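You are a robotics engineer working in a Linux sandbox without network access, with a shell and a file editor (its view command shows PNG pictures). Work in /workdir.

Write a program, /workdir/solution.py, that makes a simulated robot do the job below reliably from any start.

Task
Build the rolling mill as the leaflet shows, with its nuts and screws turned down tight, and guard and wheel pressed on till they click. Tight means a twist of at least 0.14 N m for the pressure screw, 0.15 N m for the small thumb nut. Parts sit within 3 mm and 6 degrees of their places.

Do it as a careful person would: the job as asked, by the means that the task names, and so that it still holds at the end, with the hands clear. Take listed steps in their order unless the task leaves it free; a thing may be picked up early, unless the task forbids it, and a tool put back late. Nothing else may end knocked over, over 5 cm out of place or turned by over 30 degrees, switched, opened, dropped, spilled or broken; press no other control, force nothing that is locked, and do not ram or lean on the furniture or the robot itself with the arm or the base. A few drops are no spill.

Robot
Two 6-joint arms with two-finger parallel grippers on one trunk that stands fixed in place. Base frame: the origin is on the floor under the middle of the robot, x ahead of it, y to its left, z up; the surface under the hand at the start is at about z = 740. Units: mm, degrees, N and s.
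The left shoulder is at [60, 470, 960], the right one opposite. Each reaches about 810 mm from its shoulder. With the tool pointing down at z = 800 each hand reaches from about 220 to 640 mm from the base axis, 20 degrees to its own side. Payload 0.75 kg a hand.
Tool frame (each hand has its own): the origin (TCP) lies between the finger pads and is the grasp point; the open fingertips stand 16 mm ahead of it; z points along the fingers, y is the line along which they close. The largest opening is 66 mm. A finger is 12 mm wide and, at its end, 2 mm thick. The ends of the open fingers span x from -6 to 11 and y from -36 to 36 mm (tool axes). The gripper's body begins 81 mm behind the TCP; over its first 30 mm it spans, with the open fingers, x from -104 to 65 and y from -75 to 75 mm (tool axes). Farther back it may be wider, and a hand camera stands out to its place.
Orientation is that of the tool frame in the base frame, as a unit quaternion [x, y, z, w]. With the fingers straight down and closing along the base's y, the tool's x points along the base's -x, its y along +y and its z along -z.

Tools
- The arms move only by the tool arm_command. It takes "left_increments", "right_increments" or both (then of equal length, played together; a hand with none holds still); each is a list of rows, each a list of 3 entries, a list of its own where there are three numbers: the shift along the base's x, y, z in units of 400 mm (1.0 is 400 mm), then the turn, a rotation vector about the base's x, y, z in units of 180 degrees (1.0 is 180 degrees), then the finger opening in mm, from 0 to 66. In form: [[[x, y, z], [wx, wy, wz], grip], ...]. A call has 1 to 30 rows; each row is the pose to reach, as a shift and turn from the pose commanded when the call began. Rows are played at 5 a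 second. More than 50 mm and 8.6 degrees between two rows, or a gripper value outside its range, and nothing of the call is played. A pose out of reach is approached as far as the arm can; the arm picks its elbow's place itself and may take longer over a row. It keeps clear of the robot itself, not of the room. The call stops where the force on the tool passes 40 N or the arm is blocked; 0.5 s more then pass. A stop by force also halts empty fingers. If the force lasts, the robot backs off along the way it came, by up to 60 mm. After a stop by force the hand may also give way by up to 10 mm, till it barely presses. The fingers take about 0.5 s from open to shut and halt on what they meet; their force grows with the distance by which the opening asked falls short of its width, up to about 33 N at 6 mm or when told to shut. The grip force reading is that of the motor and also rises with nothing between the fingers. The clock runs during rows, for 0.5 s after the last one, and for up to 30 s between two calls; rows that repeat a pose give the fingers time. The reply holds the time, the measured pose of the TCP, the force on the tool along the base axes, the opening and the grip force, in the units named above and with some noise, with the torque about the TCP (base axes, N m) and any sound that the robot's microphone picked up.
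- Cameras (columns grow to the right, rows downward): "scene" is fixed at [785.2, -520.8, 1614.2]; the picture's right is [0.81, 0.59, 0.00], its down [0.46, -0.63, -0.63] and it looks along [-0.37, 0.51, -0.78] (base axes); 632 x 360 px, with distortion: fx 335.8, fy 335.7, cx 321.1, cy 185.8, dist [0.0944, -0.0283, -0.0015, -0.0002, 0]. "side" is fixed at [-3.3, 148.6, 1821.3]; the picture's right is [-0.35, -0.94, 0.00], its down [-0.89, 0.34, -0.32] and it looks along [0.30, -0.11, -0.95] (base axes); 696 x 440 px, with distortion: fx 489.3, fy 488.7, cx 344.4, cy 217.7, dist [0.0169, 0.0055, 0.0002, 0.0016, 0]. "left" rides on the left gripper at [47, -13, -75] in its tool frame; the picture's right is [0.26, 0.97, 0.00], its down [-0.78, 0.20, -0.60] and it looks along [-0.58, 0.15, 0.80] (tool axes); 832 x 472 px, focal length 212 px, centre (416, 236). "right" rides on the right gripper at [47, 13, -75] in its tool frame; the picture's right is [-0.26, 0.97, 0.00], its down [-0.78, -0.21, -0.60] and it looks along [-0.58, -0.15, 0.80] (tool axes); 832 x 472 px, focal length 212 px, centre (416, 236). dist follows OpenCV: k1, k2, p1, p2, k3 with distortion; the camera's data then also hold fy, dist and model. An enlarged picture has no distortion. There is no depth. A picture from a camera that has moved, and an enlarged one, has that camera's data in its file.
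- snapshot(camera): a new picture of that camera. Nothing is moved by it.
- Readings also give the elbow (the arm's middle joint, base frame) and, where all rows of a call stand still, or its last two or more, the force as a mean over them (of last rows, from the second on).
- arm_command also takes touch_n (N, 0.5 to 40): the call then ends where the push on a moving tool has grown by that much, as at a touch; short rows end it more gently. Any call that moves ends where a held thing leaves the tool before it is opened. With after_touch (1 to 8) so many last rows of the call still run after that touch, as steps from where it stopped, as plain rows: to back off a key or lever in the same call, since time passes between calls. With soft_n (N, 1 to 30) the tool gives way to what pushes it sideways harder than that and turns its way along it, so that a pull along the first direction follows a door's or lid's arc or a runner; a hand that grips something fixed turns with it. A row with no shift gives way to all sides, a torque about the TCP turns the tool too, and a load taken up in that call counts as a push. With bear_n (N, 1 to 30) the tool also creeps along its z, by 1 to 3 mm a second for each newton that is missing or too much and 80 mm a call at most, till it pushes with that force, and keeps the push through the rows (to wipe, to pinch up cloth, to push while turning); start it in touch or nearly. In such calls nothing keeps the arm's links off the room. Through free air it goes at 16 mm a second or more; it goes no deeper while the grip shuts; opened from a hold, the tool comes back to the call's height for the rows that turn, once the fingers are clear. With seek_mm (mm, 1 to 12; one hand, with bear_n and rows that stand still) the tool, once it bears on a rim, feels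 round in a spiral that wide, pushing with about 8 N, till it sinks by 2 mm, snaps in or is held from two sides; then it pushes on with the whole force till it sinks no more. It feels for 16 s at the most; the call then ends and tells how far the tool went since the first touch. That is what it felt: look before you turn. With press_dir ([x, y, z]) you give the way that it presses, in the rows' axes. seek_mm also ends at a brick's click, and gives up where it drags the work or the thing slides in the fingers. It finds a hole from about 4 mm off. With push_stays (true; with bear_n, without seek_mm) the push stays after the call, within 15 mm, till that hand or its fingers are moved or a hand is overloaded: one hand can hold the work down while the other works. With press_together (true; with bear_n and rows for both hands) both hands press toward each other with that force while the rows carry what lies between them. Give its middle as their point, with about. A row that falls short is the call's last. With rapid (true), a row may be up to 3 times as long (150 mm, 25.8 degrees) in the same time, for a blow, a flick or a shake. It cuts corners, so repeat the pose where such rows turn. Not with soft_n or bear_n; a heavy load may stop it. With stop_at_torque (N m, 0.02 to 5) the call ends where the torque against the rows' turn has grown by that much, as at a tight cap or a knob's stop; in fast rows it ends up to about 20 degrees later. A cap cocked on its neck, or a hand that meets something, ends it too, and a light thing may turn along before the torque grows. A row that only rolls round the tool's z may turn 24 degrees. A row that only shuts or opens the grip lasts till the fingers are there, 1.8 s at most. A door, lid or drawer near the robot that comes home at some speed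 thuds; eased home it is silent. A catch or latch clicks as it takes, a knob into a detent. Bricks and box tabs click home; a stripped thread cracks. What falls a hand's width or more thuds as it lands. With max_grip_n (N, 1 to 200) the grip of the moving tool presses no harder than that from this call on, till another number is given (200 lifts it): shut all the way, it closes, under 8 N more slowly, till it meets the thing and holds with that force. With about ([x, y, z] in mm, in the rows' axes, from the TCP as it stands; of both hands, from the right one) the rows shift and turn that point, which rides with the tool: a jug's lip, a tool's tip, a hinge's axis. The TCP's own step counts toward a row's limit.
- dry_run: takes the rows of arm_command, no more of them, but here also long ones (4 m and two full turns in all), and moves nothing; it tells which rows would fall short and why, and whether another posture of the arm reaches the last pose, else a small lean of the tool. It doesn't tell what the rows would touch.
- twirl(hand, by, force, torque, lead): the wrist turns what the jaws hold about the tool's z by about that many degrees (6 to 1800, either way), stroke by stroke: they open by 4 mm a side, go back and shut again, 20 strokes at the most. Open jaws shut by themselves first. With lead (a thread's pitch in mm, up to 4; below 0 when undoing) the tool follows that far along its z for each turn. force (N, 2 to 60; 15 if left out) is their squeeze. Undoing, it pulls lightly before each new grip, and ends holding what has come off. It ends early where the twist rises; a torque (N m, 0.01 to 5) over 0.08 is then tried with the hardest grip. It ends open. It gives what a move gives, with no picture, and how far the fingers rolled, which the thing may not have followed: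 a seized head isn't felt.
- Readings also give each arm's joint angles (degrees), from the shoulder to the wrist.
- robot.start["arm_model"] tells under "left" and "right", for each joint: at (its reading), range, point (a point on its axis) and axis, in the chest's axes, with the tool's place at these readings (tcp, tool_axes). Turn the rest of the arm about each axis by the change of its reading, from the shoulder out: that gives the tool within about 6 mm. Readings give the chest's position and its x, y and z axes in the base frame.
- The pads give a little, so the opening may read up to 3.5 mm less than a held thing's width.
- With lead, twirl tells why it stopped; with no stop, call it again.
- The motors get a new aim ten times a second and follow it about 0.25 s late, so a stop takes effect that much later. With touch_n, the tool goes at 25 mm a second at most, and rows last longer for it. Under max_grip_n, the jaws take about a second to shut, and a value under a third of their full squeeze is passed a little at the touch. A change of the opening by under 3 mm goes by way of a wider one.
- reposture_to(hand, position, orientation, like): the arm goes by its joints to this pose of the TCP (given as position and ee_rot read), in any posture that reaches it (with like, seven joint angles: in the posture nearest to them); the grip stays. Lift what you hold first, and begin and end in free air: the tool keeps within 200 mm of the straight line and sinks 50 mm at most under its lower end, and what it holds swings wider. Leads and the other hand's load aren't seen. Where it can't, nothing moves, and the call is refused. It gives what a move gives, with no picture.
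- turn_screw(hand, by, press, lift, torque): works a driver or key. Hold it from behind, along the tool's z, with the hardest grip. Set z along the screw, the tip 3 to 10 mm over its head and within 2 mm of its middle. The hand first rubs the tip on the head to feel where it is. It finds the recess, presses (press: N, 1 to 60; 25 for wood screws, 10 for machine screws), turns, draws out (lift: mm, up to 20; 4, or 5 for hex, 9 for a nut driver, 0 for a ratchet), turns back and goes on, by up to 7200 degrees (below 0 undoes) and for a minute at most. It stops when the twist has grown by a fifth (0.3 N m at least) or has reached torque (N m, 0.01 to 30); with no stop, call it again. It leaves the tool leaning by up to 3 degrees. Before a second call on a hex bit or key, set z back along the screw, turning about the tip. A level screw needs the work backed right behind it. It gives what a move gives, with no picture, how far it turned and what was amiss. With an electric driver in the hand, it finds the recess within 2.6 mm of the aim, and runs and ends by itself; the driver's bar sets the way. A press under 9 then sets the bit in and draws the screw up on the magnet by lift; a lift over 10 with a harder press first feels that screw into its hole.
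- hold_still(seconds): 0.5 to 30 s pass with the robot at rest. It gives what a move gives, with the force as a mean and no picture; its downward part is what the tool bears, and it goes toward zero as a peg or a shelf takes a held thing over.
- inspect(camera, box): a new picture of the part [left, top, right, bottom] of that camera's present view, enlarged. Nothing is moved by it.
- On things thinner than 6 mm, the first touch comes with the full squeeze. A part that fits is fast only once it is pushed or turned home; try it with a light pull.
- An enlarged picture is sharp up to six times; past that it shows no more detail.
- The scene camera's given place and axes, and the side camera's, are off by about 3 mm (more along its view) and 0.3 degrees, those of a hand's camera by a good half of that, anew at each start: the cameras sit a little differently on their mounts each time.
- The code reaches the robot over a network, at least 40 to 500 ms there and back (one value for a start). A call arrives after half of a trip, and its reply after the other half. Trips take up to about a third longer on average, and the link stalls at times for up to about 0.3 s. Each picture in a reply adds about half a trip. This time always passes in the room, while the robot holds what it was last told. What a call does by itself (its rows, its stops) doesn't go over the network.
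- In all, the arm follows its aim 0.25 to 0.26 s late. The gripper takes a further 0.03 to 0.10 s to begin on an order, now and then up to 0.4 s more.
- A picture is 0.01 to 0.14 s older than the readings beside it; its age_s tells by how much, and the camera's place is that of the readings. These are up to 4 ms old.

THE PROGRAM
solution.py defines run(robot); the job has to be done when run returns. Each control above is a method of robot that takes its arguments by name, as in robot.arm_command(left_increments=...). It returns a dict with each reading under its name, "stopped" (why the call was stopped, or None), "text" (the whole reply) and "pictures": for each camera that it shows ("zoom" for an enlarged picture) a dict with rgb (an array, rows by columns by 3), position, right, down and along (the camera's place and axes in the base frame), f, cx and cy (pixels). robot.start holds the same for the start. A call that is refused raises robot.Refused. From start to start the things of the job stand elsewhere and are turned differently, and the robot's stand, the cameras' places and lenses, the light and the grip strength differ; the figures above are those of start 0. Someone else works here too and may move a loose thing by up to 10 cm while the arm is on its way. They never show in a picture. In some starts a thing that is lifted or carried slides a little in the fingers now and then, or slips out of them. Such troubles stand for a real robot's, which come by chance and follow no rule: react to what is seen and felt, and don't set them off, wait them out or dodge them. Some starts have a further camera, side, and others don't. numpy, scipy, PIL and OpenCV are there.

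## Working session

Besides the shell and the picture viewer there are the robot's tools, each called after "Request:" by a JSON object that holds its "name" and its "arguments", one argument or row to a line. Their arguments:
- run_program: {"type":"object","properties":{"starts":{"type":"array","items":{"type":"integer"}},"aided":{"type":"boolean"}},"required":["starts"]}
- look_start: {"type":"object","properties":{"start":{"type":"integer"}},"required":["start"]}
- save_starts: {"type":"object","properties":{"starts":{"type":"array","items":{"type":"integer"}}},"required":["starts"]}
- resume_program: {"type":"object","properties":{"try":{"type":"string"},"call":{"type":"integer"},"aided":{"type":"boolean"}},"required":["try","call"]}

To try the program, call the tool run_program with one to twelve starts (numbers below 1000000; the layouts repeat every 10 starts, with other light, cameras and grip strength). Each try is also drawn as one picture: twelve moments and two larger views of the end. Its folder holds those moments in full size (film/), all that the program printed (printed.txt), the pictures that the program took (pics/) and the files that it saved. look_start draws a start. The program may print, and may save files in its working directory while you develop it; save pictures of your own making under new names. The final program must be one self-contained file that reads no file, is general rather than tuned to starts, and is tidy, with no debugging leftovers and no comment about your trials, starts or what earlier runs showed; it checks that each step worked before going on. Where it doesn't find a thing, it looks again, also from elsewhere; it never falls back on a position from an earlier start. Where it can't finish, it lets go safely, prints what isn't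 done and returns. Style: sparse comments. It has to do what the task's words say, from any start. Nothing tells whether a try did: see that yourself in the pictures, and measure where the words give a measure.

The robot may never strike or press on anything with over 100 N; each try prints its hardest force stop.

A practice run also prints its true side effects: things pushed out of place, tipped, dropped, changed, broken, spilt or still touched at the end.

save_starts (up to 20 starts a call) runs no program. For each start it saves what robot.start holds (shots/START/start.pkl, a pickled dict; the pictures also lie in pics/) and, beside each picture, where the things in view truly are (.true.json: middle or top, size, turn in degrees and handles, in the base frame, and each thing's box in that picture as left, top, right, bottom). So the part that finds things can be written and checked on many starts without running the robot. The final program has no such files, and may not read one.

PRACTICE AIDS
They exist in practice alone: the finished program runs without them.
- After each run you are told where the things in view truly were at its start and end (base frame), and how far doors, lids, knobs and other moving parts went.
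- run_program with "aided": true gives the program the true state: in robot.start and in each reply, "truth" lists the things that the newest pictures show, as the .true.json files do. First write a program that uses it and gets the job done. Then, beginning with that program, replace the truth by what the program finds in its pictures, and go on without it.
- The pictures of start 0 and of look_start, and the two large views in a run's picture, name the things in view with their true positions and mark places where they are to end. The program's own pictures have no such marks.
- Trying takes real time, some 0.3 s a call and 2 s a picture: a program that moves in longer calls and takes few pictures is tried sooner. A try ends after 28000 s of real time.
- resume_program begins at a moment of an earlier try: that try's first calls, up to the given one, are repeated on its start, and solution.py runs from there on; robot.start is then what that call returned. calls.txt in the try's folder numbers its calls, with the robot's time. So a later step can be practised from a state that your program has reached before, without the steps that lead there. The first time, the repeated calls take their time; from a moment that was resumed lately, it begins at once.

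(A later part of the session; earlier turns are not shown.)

View /workdir/pics/m.png

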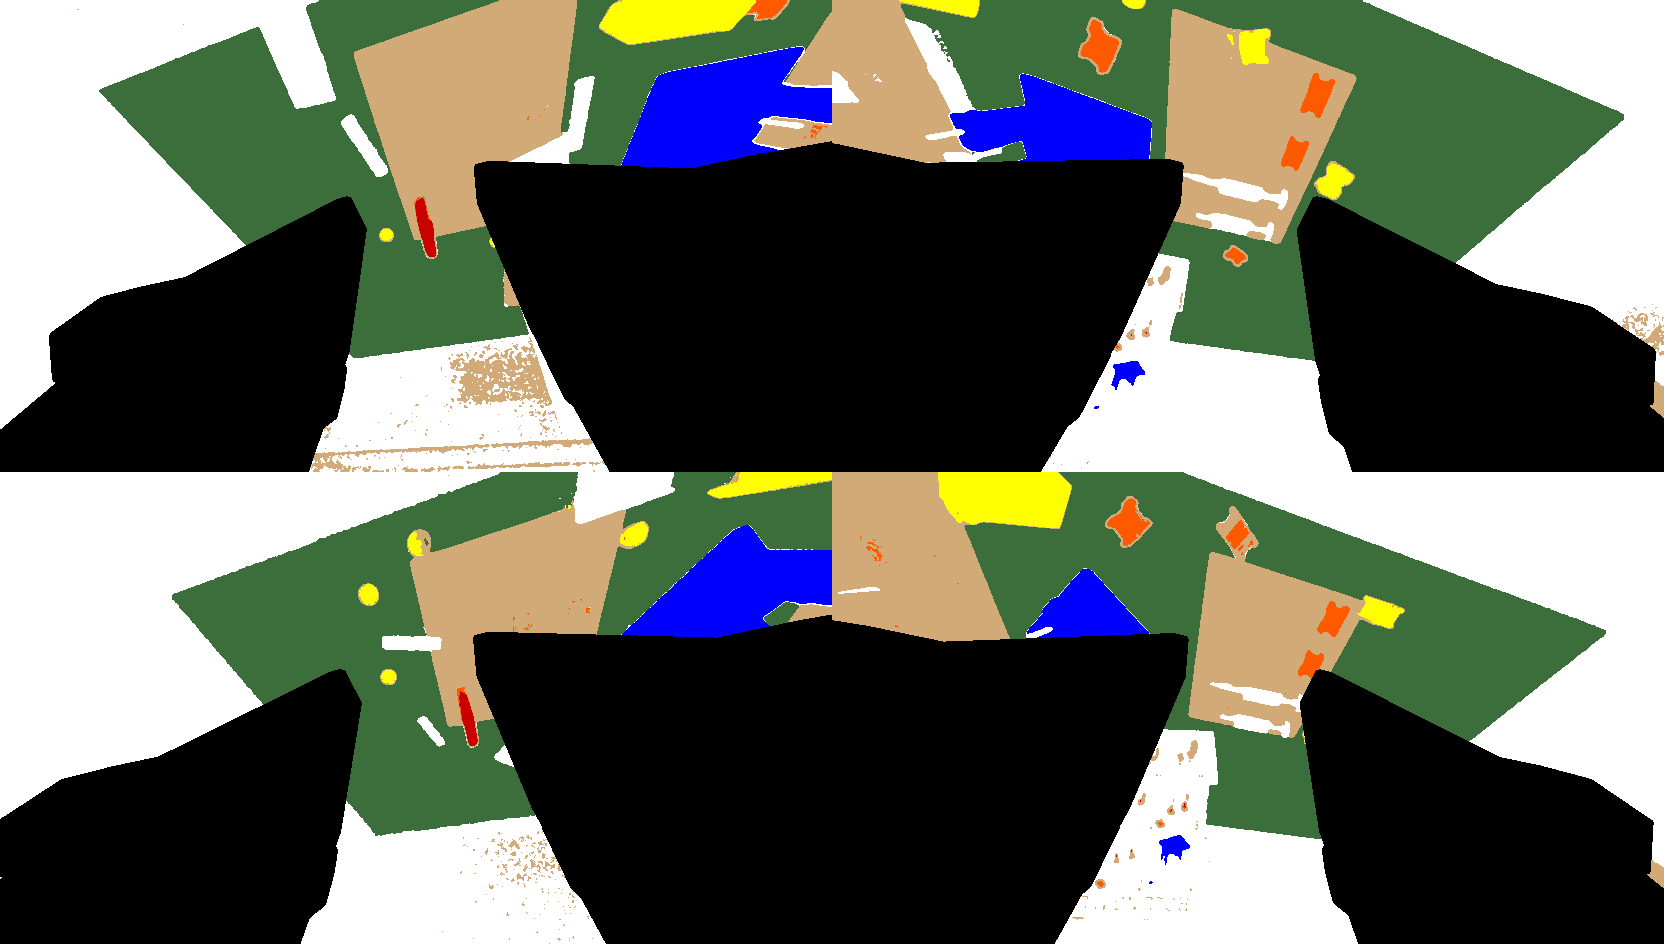

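```bash
cd /workdir; ls; ls src mains tools; wc -l src/*
```

```text
build.py
mains
old
pics
runs
shots
solution.py
src
start0
tools
mains:
m1.py
m2.py
m3.py
m4.py

src:
00_head.py
10_shape.py
12_models.py
14_kinds.py
20_vision.py
30_arm.py
35_terrain.py
40_scene.py
dev.py

tools:
S.py
an_fric.py
an_fric2.py
cal15.pkl
cal5.pkl
cal_an.py
cal_fit.py
cal_nl.py
fit_a.py
fit_b.py
fit_c.py
fit_frame.py
frame_poses.pkl
io_.py
mont.py
off.py
pfit.py
rect_grip.py
t0.py
t1.py
t10.py
t2.py
t3.py
t4.py
t5.py
t6.py
t7.py
t8.py
t9.py
topv.py
   93 src/00_head.py
   96 src/10_shape.py
  170 src/12_models.py
   75 src/14_kinds.py
  248 src/20_vision.py
  208 src/30_arm.py
   30 src/35_terrain.py
  135 src/40_scene.py
   12 src/dev.py
 1067 total
```

```bash
cd /workdir; cat src/00_head.py src/10_shape.py src/12_models.py src/14_kinds.py
```

```text
"""Builds the rolling mill with two arms and their hand cameras (mm, degrees, N)."""
import copy
import functools
import itertools
import re

import cv2
import numpy as np
from scipy.optimize import least_squares
from scipy.spatial import ConvexHull
from scipy.spatial.transform import Rotation

TABLE = 740.0
X, Y, Z = np.eye(3)
SIGNS = (1, -1)
norm = np.linalg.norm


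class Trouble(Exception):
    """A step did not work out."""


# ---------------------------------------------------------------- poses

def turn(axis, degrees):
    """Rotation about an axis as a 4x4 pose; a stack of them for an array of angles."""
    angles = np.radians(np.asarray(degrees, float))[..., None, None]
    k = np.zeros((4, 4))
    k[:3, :3] = np.cross(np.eye(3), unit(axis))
    return np.eye(4) + np.sin(angles) * k + (1 - np.cos(angles)) * (k @ k)


def shift(*offset):
    offset = np.asarray(offset[0] if len(offset) == 1 else offset, float)
    T = np.tile(np.eye(4), offset.shape[:-1] + (1, 1))
    T[..., :3, 3] = offset
    return T


def placed(T, position):
    T = np.array(T)
    T[..., :3, 3] = position
    return T


def inv(T):
    return np.linalg.inv(T)


def unit(v):
    v = np.asarray(v, float)
    return v / (norm(v, axis=-1, keepdims=True) + 1e-12)


def apply(T, points):
    moved = np.asarray(points, float) @ np.swapaxes(T[..., :3, :3], -1, -2)
    return moved + (T[..., None, :3, 3] if np.ndim(points) > 1 else T[..., :3, 3])


def angle(a, b):
    return np.degrees(np.arccos(np.clip((unit(a) * unit(b)).sum(-1), -1, 1)))


def swing(a, b):
    """The shortest rotation that takes direction a to b."""
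    axis = np.cross(a, b)
    if norm(axis) < 1e-9:
        axis = np.cross(a, X if abs(unit(a)[0]) < 0.9 else Y)
    return turn(axis, angle(a, b))


def heading(T):
    return np.degrees(np.arctan2(T[1, 0], T[0, 0]))


def nudged(T, step, pivot=(0, 0, 0)):
    """T turned by step[:3] about its own point pivot and shifted by step[3:], in outer axes."""
    centre = apply(T, pivot)
    return shift(centre + step[3:]) @ turn(step[:3], norm(step[:3])) @ shift(-centre) @ T


def step_between(A, B, pivot=(0, 0, 0)):
    rotation = Rotation.from_matrix((B @ inv(A))[..., :3, :3]).as_rotvec(degrees=True)
    return np.concatenate([rotation, apply(B, pivot) - apply(A, pivot)], -1)


def blend(A, B, count):
    step = step_between(A, B)
    return np.array([nudged(A, step * k / count) for k in range(1, count + 1)])


DOWN = turn(Y, 180)


# ---------------------------------------------------------------- shapes

def span(size):
    return sorted(size) if np.ndim(size) else (-size, size)


def circle(centre, axis, radius, count=24, arc=(0, 360)):
    angles = np.radians(np.linspace(*arc, count + 1))[:, None]
    u = np.roll(axis, 1)
    return np.asarray(centre) + radius * (np.cos(angles) * u + np.sin(angles) * np.cross(axis, u))


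class Shape:
    """Convex solids, and the edges of them that a picture can show."""

    def __init__(self):
        self.solids, self.creases, self.lines, self.rods = [], [], [], []

    def block(self, x, y, z, inset=0.0, edges=True):
        (x0, x1), (y0, y1), (z0, z1) = span(x), span(y), span(z)
        low, high = (np.array([(x0 + i, y0 + i, h), (x1 - i, y0 + i, h),
                               (x1 - i, y1 - i, h), (x0 + i, y1 - i, h)])
                     for i, h in ((0, z0), (inset, z1)))
        self.solids.append(np.r_[low, high])
        if edges:
            for k in range(4):
                self.creases += [(low[k - 1], low[k]), (high[k - 1], high[k]), (low[k], high[k])]

    def line(self, points):
        self.lines += zip(points[:-1], points[1:])

    def ring(self, centre, axis, radius, **options):
        self.line(circle(centre, axis, radius, **options))

    def rod(self, axis, ends, radius, at=(0, 0, 0), rims=(True, True)):
        a, b = (np.asarray(at) + axis * end for end in ends)
        self.solids.append(np.r_[circle(a, axis, radius, 16)[1:], circle(b, axis, radius, 16)[1:]])
        self.rods.append((a, b, radius))
        for centre in itertools.compress((a, b), rims):
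            self.ring(centre, axis, radius)

    def finish(self, spacing=1.0):
        self.spacing = spacing
        self.corners = np.concatenate(self.solids)
        self.centre = (self.corners.min(0) + self.corners.max(0)) / 2
        self.radius = norm(self.corners - self.centre, axis=1).max()
        faces = [np.unique(ConvexHull(s).equations.round(5), axis=0) for s in self.solids]
        self.faces = np.concatenate(faces).astype('f4')
        self.starts = np.cumsum([0] + [len(f) for f in faces[:-1]])
        points, along = self.sample(self.creases)
        across = unit(np.cross(along, (0.31, 0.53, 0.79)))
        round_it = np.arange(12)[:, None, None] * np.pi / 6
        probes = points + 0.2 * (np.cos(round_it) * across + np.sin(round_it) * np.cross(along, across))
        real = (self.distance(probes) < 0).sum(0) % 6 != 0
        more_points, more_along = self.sample(self.lines)
        self.points, self.along = np.r_[points[real], more_points], np.r_[along[real], more_along]
        return self

    def sample(self, segments):
        a, b = np.reshape(segments, (-1, 2, 3)).transpose(1, 0, 2)
        counts = np.maximum(1, np.round(norm(b - a, axis=1) / self.spacing)).astype(int)
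        which = np.repeat(np.arange(len(a)), counts)
        share = (np.arange(len(which)) - (np.cumsum(counts) - counts)[which] + 0.5) / counts[which]
        return a[which] + (b - a)[which] * share[:, None], unit(b - a)[which]

    def heights(self, points):
        return np.asarray(points, 'f4') @ self.faces[:, :3].T + self.faces[:, 3]

    def distance(self, points):
        return np.maximum.reduceat(self.heights(points), self.starts, -1).min(-1)

    def hides(self, points, eye):
        start, end = self.heights(eye) + 0.1, self.heights(points) + 0.1
        with np.errstate(all='ignore'):
            cross = start / (start - end)
        enter = np.where(start > 0, np.where(end > 0, 2, cross), 0)
        leave = np.where((start <= 0) & (end > 0), cross, 1)
        return (np.maximum.reduceat(enter, self.starts, 1)
                < np.minimum.reduceat(leave, self.starts, 1)).any(1)

    def outline(self, eye):
        """The edge points seen from eye, and the directions of their edges."""
        flanks = []
        for a, b, radius in self.rods:
            axis = unit(b - a)
            out = eye - a - axis * ((eye - a) @ axis)
            near = radius / max(norm(out), radius)
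            middle = radius * near * unit(out)
            side = radius * np.sqrt(1 - near ** 2) * np.cross(axis, unit(out))
            flanks += [(a + middle + s * side, b + middle + s * side) for s in SIGNS]
        points, along = self.sample(flanks)
        points, along = np.r_[self.points, points], np.r_[self.along, along]
        seen = ~self.hides(points, eye)
        return points[seen], along[seen]


def frame_shape():
    """x runs along the rollers toward the wheel; the origin is on the table between the cheeks."""
    s = Shape()
    s.block((-85.3, 61.3), 73.3, (0, 16), edges=False)
    for side, z in itertools.product(SIGNS, (4.7, 13.3)):
        s.rod(X, (-85.3, 61.3), 2.7, (0, side * 72.8, z), rims=())
        s.rod(Y, (-73.3, 73.3), 2.7, (side * 72.8 - 12, 0, z), rims=())
    for a in SIGNS:
        cheek = (a * 37.6, a * 53.4)
        s.block(cheek, 16, (16, 44))
        for b in SIGNS:
            s.block(cheek, (b * 16, b * 46), (16, 112.1))
            s.block(cheek, (b * 16, b * 46), (112.1, 114), inset=1.85)
            s.rod(Z, (114, 140), 3, (a * 45.5, b * 34, 0), rims=())
            s.block(13.8, (a * 58 + b * 7.5, a * 58 + b * 13.8), (16, 36))
            s.block((b * 7.5, b * 13.8), (a * 50.5, a * 65.5), (16, 36))
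    s.block((-77.4, -63.5), 19.1, (16, 26))
    return s.finish(2.0)


def bearing_shape(height, grooves):
    s = Shape()
    for a in SIGNS:
        s.block(12.5, (a * 7.4, a * 15.5), (0, height))
        s.block(12.5, (a * 5.5, a * 7.4), (2.5 * (0 in grooves), height - 2.5), edges=False)
        for b in SIGNS:
            s.block((b * 8.6, b * 12.5), (a * 15.5, a * 21), (0, height))
        for z in grooves:
            s.ring((a * 12.5, 0, z), X, 7.4, count=10, arc=(180, 360) if z else (0, 180))
        if 0 not in grooves:
            s.line(np.array([(a * 12.5, -7.4, 0), (a * 12.5, 7.4, 0)]))
    s.block(12.5, 7.4, (7.3 * (0 in grooves), height - 7.3), edges=False)
    return s.finish(0.8)


def roller_shape(end, stub=False):
    s = Shape()
    s.rod(X, (-29.5, 29.5), 16)
    s.rod(X, (-31, 31), 14.5)
    s.rod(X, (-61.3, -31), 7, rims=(False, True))
    s.rod(X, (31, end), 7)
    s.rod(X, (-73.1, -61.3), 17.3)
    if stub:
        s.rod(X, (end, 88), 5)
    return s.finish(1.5)


def feed_shape():
    s = Shape()
    s.block(6.95, 6.95, (0, 55.3))
    s.block(21.9, 40, (55.3, 60))
    for a in SIGNS:
        s.block((a * 19.3, a * 21.9), 40, (60, 65.8))
    return s.finish(1.2)


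def guard_shape():
    s = Shape()
    s.block((-10.2, -7.2), 21.6, (0, 98))
    s.block(10.2, 24.5, (98, 101))
    for a in SIGNS:
        s.block(10.2, (a * 21.6, a * 24.5), (0, 98))
    return s.finish(1.5)


def yoke_shape():
    s = Shape()
    s.block(10, 46, (0, 14))
    s.rod(Z, (14, 17.5), 9)
    s.ring((0, 0, 17.5), Z, 5.2)
    for y, z in itertools.product((-34, 34), (0, 14)):
        s.ring((0, y, z), Z, 3.6, count=16)
    s.ring((0, 0, 0), Z, 4.3, count=16)
    return s.finish(1.0)


def nut_shape():
    s = Shape()
    s.rod(Z, (5, 15), 10.9)
    s.rod(Z, (0, 5), 7)
    for z in (0, 15):
        s.ring((0, 0, z), Z, 3.4, count=16)
    return s.finish(0.6)


def screw_shape():
    s = Shape()
    s.rod(Z, (46.6, 60.6), 14.7)
    s.rod(Z, (0, 46.6), 3.75)
    s.ring((0, 0, 60.6), Z, 5.65)
    return s.finish(0.8)


def wheel_shape():
    s = Shape()
    s.rod(X, (-4, 4), 48)
    s.rod(X, (-10, 7.5), 12.1)
    for x, radius in ((-6.1, 46), (6.1, 46), (-6.1, 39), (6.1, 39), (-10, 6.85), (7.5, 6.85)):
        s.ring((x, 0, 0), X, radius, count=48 if radius > 10 else 24)
    return s.finish(1.5)


def roller_board_shape():
    s = Shape()
    s.block(135, 111, (0, 8.6))
    for x, y in itertools.product((35, 97.6), (58, -34)):
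        s.block((x - 14, x + 14), (y - 4.5, y + 4.5), (8.6, 35), edges=False)
    return s.finish(4)


def wheel_board_shape():
    s = Shape()
    s.block(144, 124.4, (0, 8.6))
    boxes = [(-29.6, y, 13.8, 13.8, 26.5) for y in (92.2, 14.1)] + [(90, -25.7, 20.7, 7.9, 16.5)]
    boxes += [(90.4, y, 40, 4, 29.5) for y in (-81.6, -101.7)]
    boxes += [(x, y, 3.8, 11.6, 16.3) for x in (-52.7, -16.8) for y in (-51.8, -103.7)]
    for x, y, dx, dy, top in boxes:
        s.block((x - dx, x + dx), (y - dy, y + dy), (8.6, top))
    for y in (100.2, 38.2):
        s.rod(Z, (8.6, 38), 10.9, (90.2, y, 0))
    for k in range(4):
        s.rod(Z, (8.6, 15), 2.6, (-119.7, 90.3 - 58 * k, 0))
    return s.finish(4)


# Sections through the +y finger of shut jaws: z, from x, to x, from y, to y.
FINGER = ((16, -6, 10, 0, 2.5), (0, -7, 12, 0, 8), (-40, -23, 21, 2, 27),
          (-55, -29, 28, 4, 29), (-78, -21, 21, 4, 29))
KNUCKLE = ((-45, -26, 25, 3, 28), (-50, -29, 28, 4, 29), (-58, -29, 28, 4, 29), (-63, -21, 22, 4, 29))


@functools.lru_cache
def finger_shape(gap):
    s = Shape()
    for side, sections in itertools.product(SIGNS, (FINGER[:3] + ((-78, -21, 21, 4, 29),), KNUCKLE)):
        s.solids.append(np.array([(x, side * (gap / 2 + y), z) for z, x0, x1, y0, y1 in sections
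                                  for x in (x0 - 1, x1 + 1) for y in (y0 - 1, y1 + 1)]))
    return s.finish()


def grid(x, y, z, spacing):
    sides = [np.linspace(*span(s), int(np.ceil(np.ptp(span(s)) / spacing)) + 1) for s in (x, y, z)]
    return np.stack(np.meshgrid(*sides), -1).reshape(-1, 3)


def finger_points():
    """Points on the skin of the +y finger when the jaws are shut."""
    points = []
    for z in (15.5, 12, 8, 4, 0, -5, -10, -16, -22, -30, -38, -46, -55, -65):
        x0, x1, y0, y1 = (np.interp(-z, [-row[0] for row in FINGER], [row[k] for row in FINGER])
                          for k in range(1, 5))
        slab = grid((x0, x1), (y0, y1), (z, z), 4.5 if z > -12 else 7)
        points.append(slab[np.isin(slab[:, 0], (x0, x1)) | np.isin(slab[:, 1], (y0, y1))])
    return np.concatenate(points)


FINGER_POINTS = finger_points()
BODY_POINTS = np.concatenate([
    grid(22, 77, (-72, -72), 11), grid((-104, -30), 25, (-81, -81), 11), grid((30, 62), 25, (-68, -68), 11),
    grid((-104, 65), 25, (-111, -111), 25), grid(35, 77, (-111, -111), 25), grid(45, 45, (-240, -150), 45)])


def hand_points(gap):
    finger = FINGER_POINTS + (0, gap / 2, 0)
    return np.r_[finger, finger * (1, -1, 1), BODY_POINTS]


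FRAME = frame_shape()
BOARDS = roller_board_shape(), wheel_board_shape()


# ---------------------------------------------------------------- kinds of parts

class Kind:
    """rests: (attitude, the yaw within which it looks different); twins: turns that change nothing."""

    def __init__(self, name, count, shape, colour, rests, twins, pinches, balance=None):
        self.name, self.count, self.shape, self.colour = name, count, shape, colour
        self.rests, self.twins, self.pinches = rests, np.array(twins), pinches
        self.balance = shape.centre if balance is None else np.array(balance)

    def attitudes(self):
        return np.concatenate([turn(Z, np.arange(0, yaw, 12)) @ rest for rest, yaw in self.rests])

    def grasps(self):
        """Tool poses in the part's axes, their widths, and how poor a hold each gives."""
        pad, found = grid(5.5, (0, 0), (-9, 15.5), 1.8), []
        for axis, width, centres in self.pinches:
            across = np.roll(axis, 1)
            start = np.eye(4)
            start[:3, :3] = np.c_[np.cross(axis, across), axis, across]
            skin = [pad + (0, side * (width / 2 - 0.7), 0) for side in SIGNS]
            for centre, slant in itertools.product(centres, range(0, 360, 10)):
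                G = shift(centre) @ turn(axis, slant) @ start
                poses = G @ shift(np.outer(np.arange(-62, 4, 2.0), Z))
                touch = np.logical_and(*(self.shape.distance(apply(poses, side)) < 0 for side in skin))
                entry = touch.any(1).argmax()
                for k in entry + np.array([2, 3, 4, 6, 9]):
                    if k >= len(poses) or touch[k].sum() < 10:
                        continue
                    fingers = apply(poses[k], hand_points(width + 3))
                    if self.shape.distance(fingers).min() > 0.3:
                        lever = norm(np.cross(apply(poses[k], pad[touch[k]].mean(0)) - self.balance, axis))
                        cost = 30 / touch[k].sum() + lever * self.shape.radius / 1200
                        found += [(poses[k] @ turn(Z, spin), width, cost) for spin in (0, 180)]
        return [np.array(column) for column in zip(*found)]


def about(point, T):
    return shift(point) @ T @ shift(-np.array(point))


UPRIGHT, UPENDED, ON_SIDE, ON_END = np.eye(4), turn(X, 180), turn(Y, 90), turn(X, 90)
HALF_TURNS = turn(Z, [0, 180])
SPINS = np.arange(0, 360, 15)

HALF = Kind('half bearing', 4, bearing_shape(16, [16]), 'copper',
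            [(UPRIGHT, 180), (UPENDED, 180), (ON_SIDE, 360), (ON_END, 360)], HALF_TURNS,
            [(X, 25, [(0, 0, 4.5), (0, 13, 8)]), (Y, 42, [(0, 0, 8)]), (Z, 16, [(0, 13, 8)])])
DOUBLE = Kind('double bearing', 2, bearing_shape(33.2, [0, 33.2]), 'brass',
              [(UPRIGHT, 180), (ON_SIDE, 180), (ON_END, 180)],
              [*HALF_TURNS, *about((0, 0, 16.6), UPENDED @ HALF_TURNS)],
              [(X, 25, [(0, 0, 16.6), (0, 13, 24), (0, -13, 24)]), (Y, 42, [(0, 0, 16.6)]),
               (Z, 33.2, [(0, 13, 16.6)])])
LONG, SHORT = (Kind(name + ' roller', 1, shape, 'grey', [(UPRIGHT, 360)], turn(X, SPINS),
                    [(Y, 32, [(-7, 0, 0)])], (-7, 0, 0))
               for name, shape in (('long', roller_shape(73, stub=True)), ('short', roller_shape(60))))
FEED = Kind('feed table', 2, feed_shape(), 'grey',
            [(UPRIGHT, 180), (UPENDED, 180), (turn(Y, 74.9), 360), (turn(X, 59.1), 360)], HALF_TURNS,
            [(X, 43.8, [(0, y, 60.5) for y in (0, 14, 26)]), (X, 13.9, [(0, 0, 35)]), (Y, 13.9, [(0, 0, 35)])],
            (0, 0, 50))
GUARD = Kind('guard', 1, guard_shape(), 'brass',
             [(UPRIGHT, 360), (ON_SIDE, 360), (turn(Y, -90), 360), (ON_END, 360), (turn(X, -90), 360)], [UPRIGHT],
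             [(Y, 49, [(0, 0, z) for z in (90, 75, 50)])])
YOKE = Kind('yoke', 2, yoke_shape(), 'grey', [(UPRIGHT, 180), (turn(X, 175), 180), (ON_SIDE, 360)], HALF_TURNS,
            [(X, 20, [(0, y, 7) for y in (0, 18)]), (Z, 14, [(0, 22, 7)])])
NUT = Kind('nut', 4, nut_shape(), 'brass', [(UPRIGHT, 1), (UPENDED, 1), (ON_END, 360), (turn(X, 52), 360)],
           turn(Z, SPINS), [(Y, 21.8, [(0, 0, 10)])], (0, 0, 9))
SCREW = Kind('pressure screw', 2, screw_shape(), 'grey', [(UPRIGHT, 1), (UPENDED, 1), (turn(X, 76.8), 360)],
             turn(Z, SPINS), [(Y, 29.4, [(0, 0, 53.6)])], (0, 0, 45))
WHEEL = Kind('wheel', 1, wheel_shape(), 'red', [(UPRIGHT, 360), (ON_SIDE, 1), (turn(Y, -90), 1)],
             turn(X, SPINS), [], (0, 0, 0))
KINDS = LONG, SHORT, FEED, GUARD, WHEEL, YOKE, SCREW, DOUBLE, HALF, NUT
```

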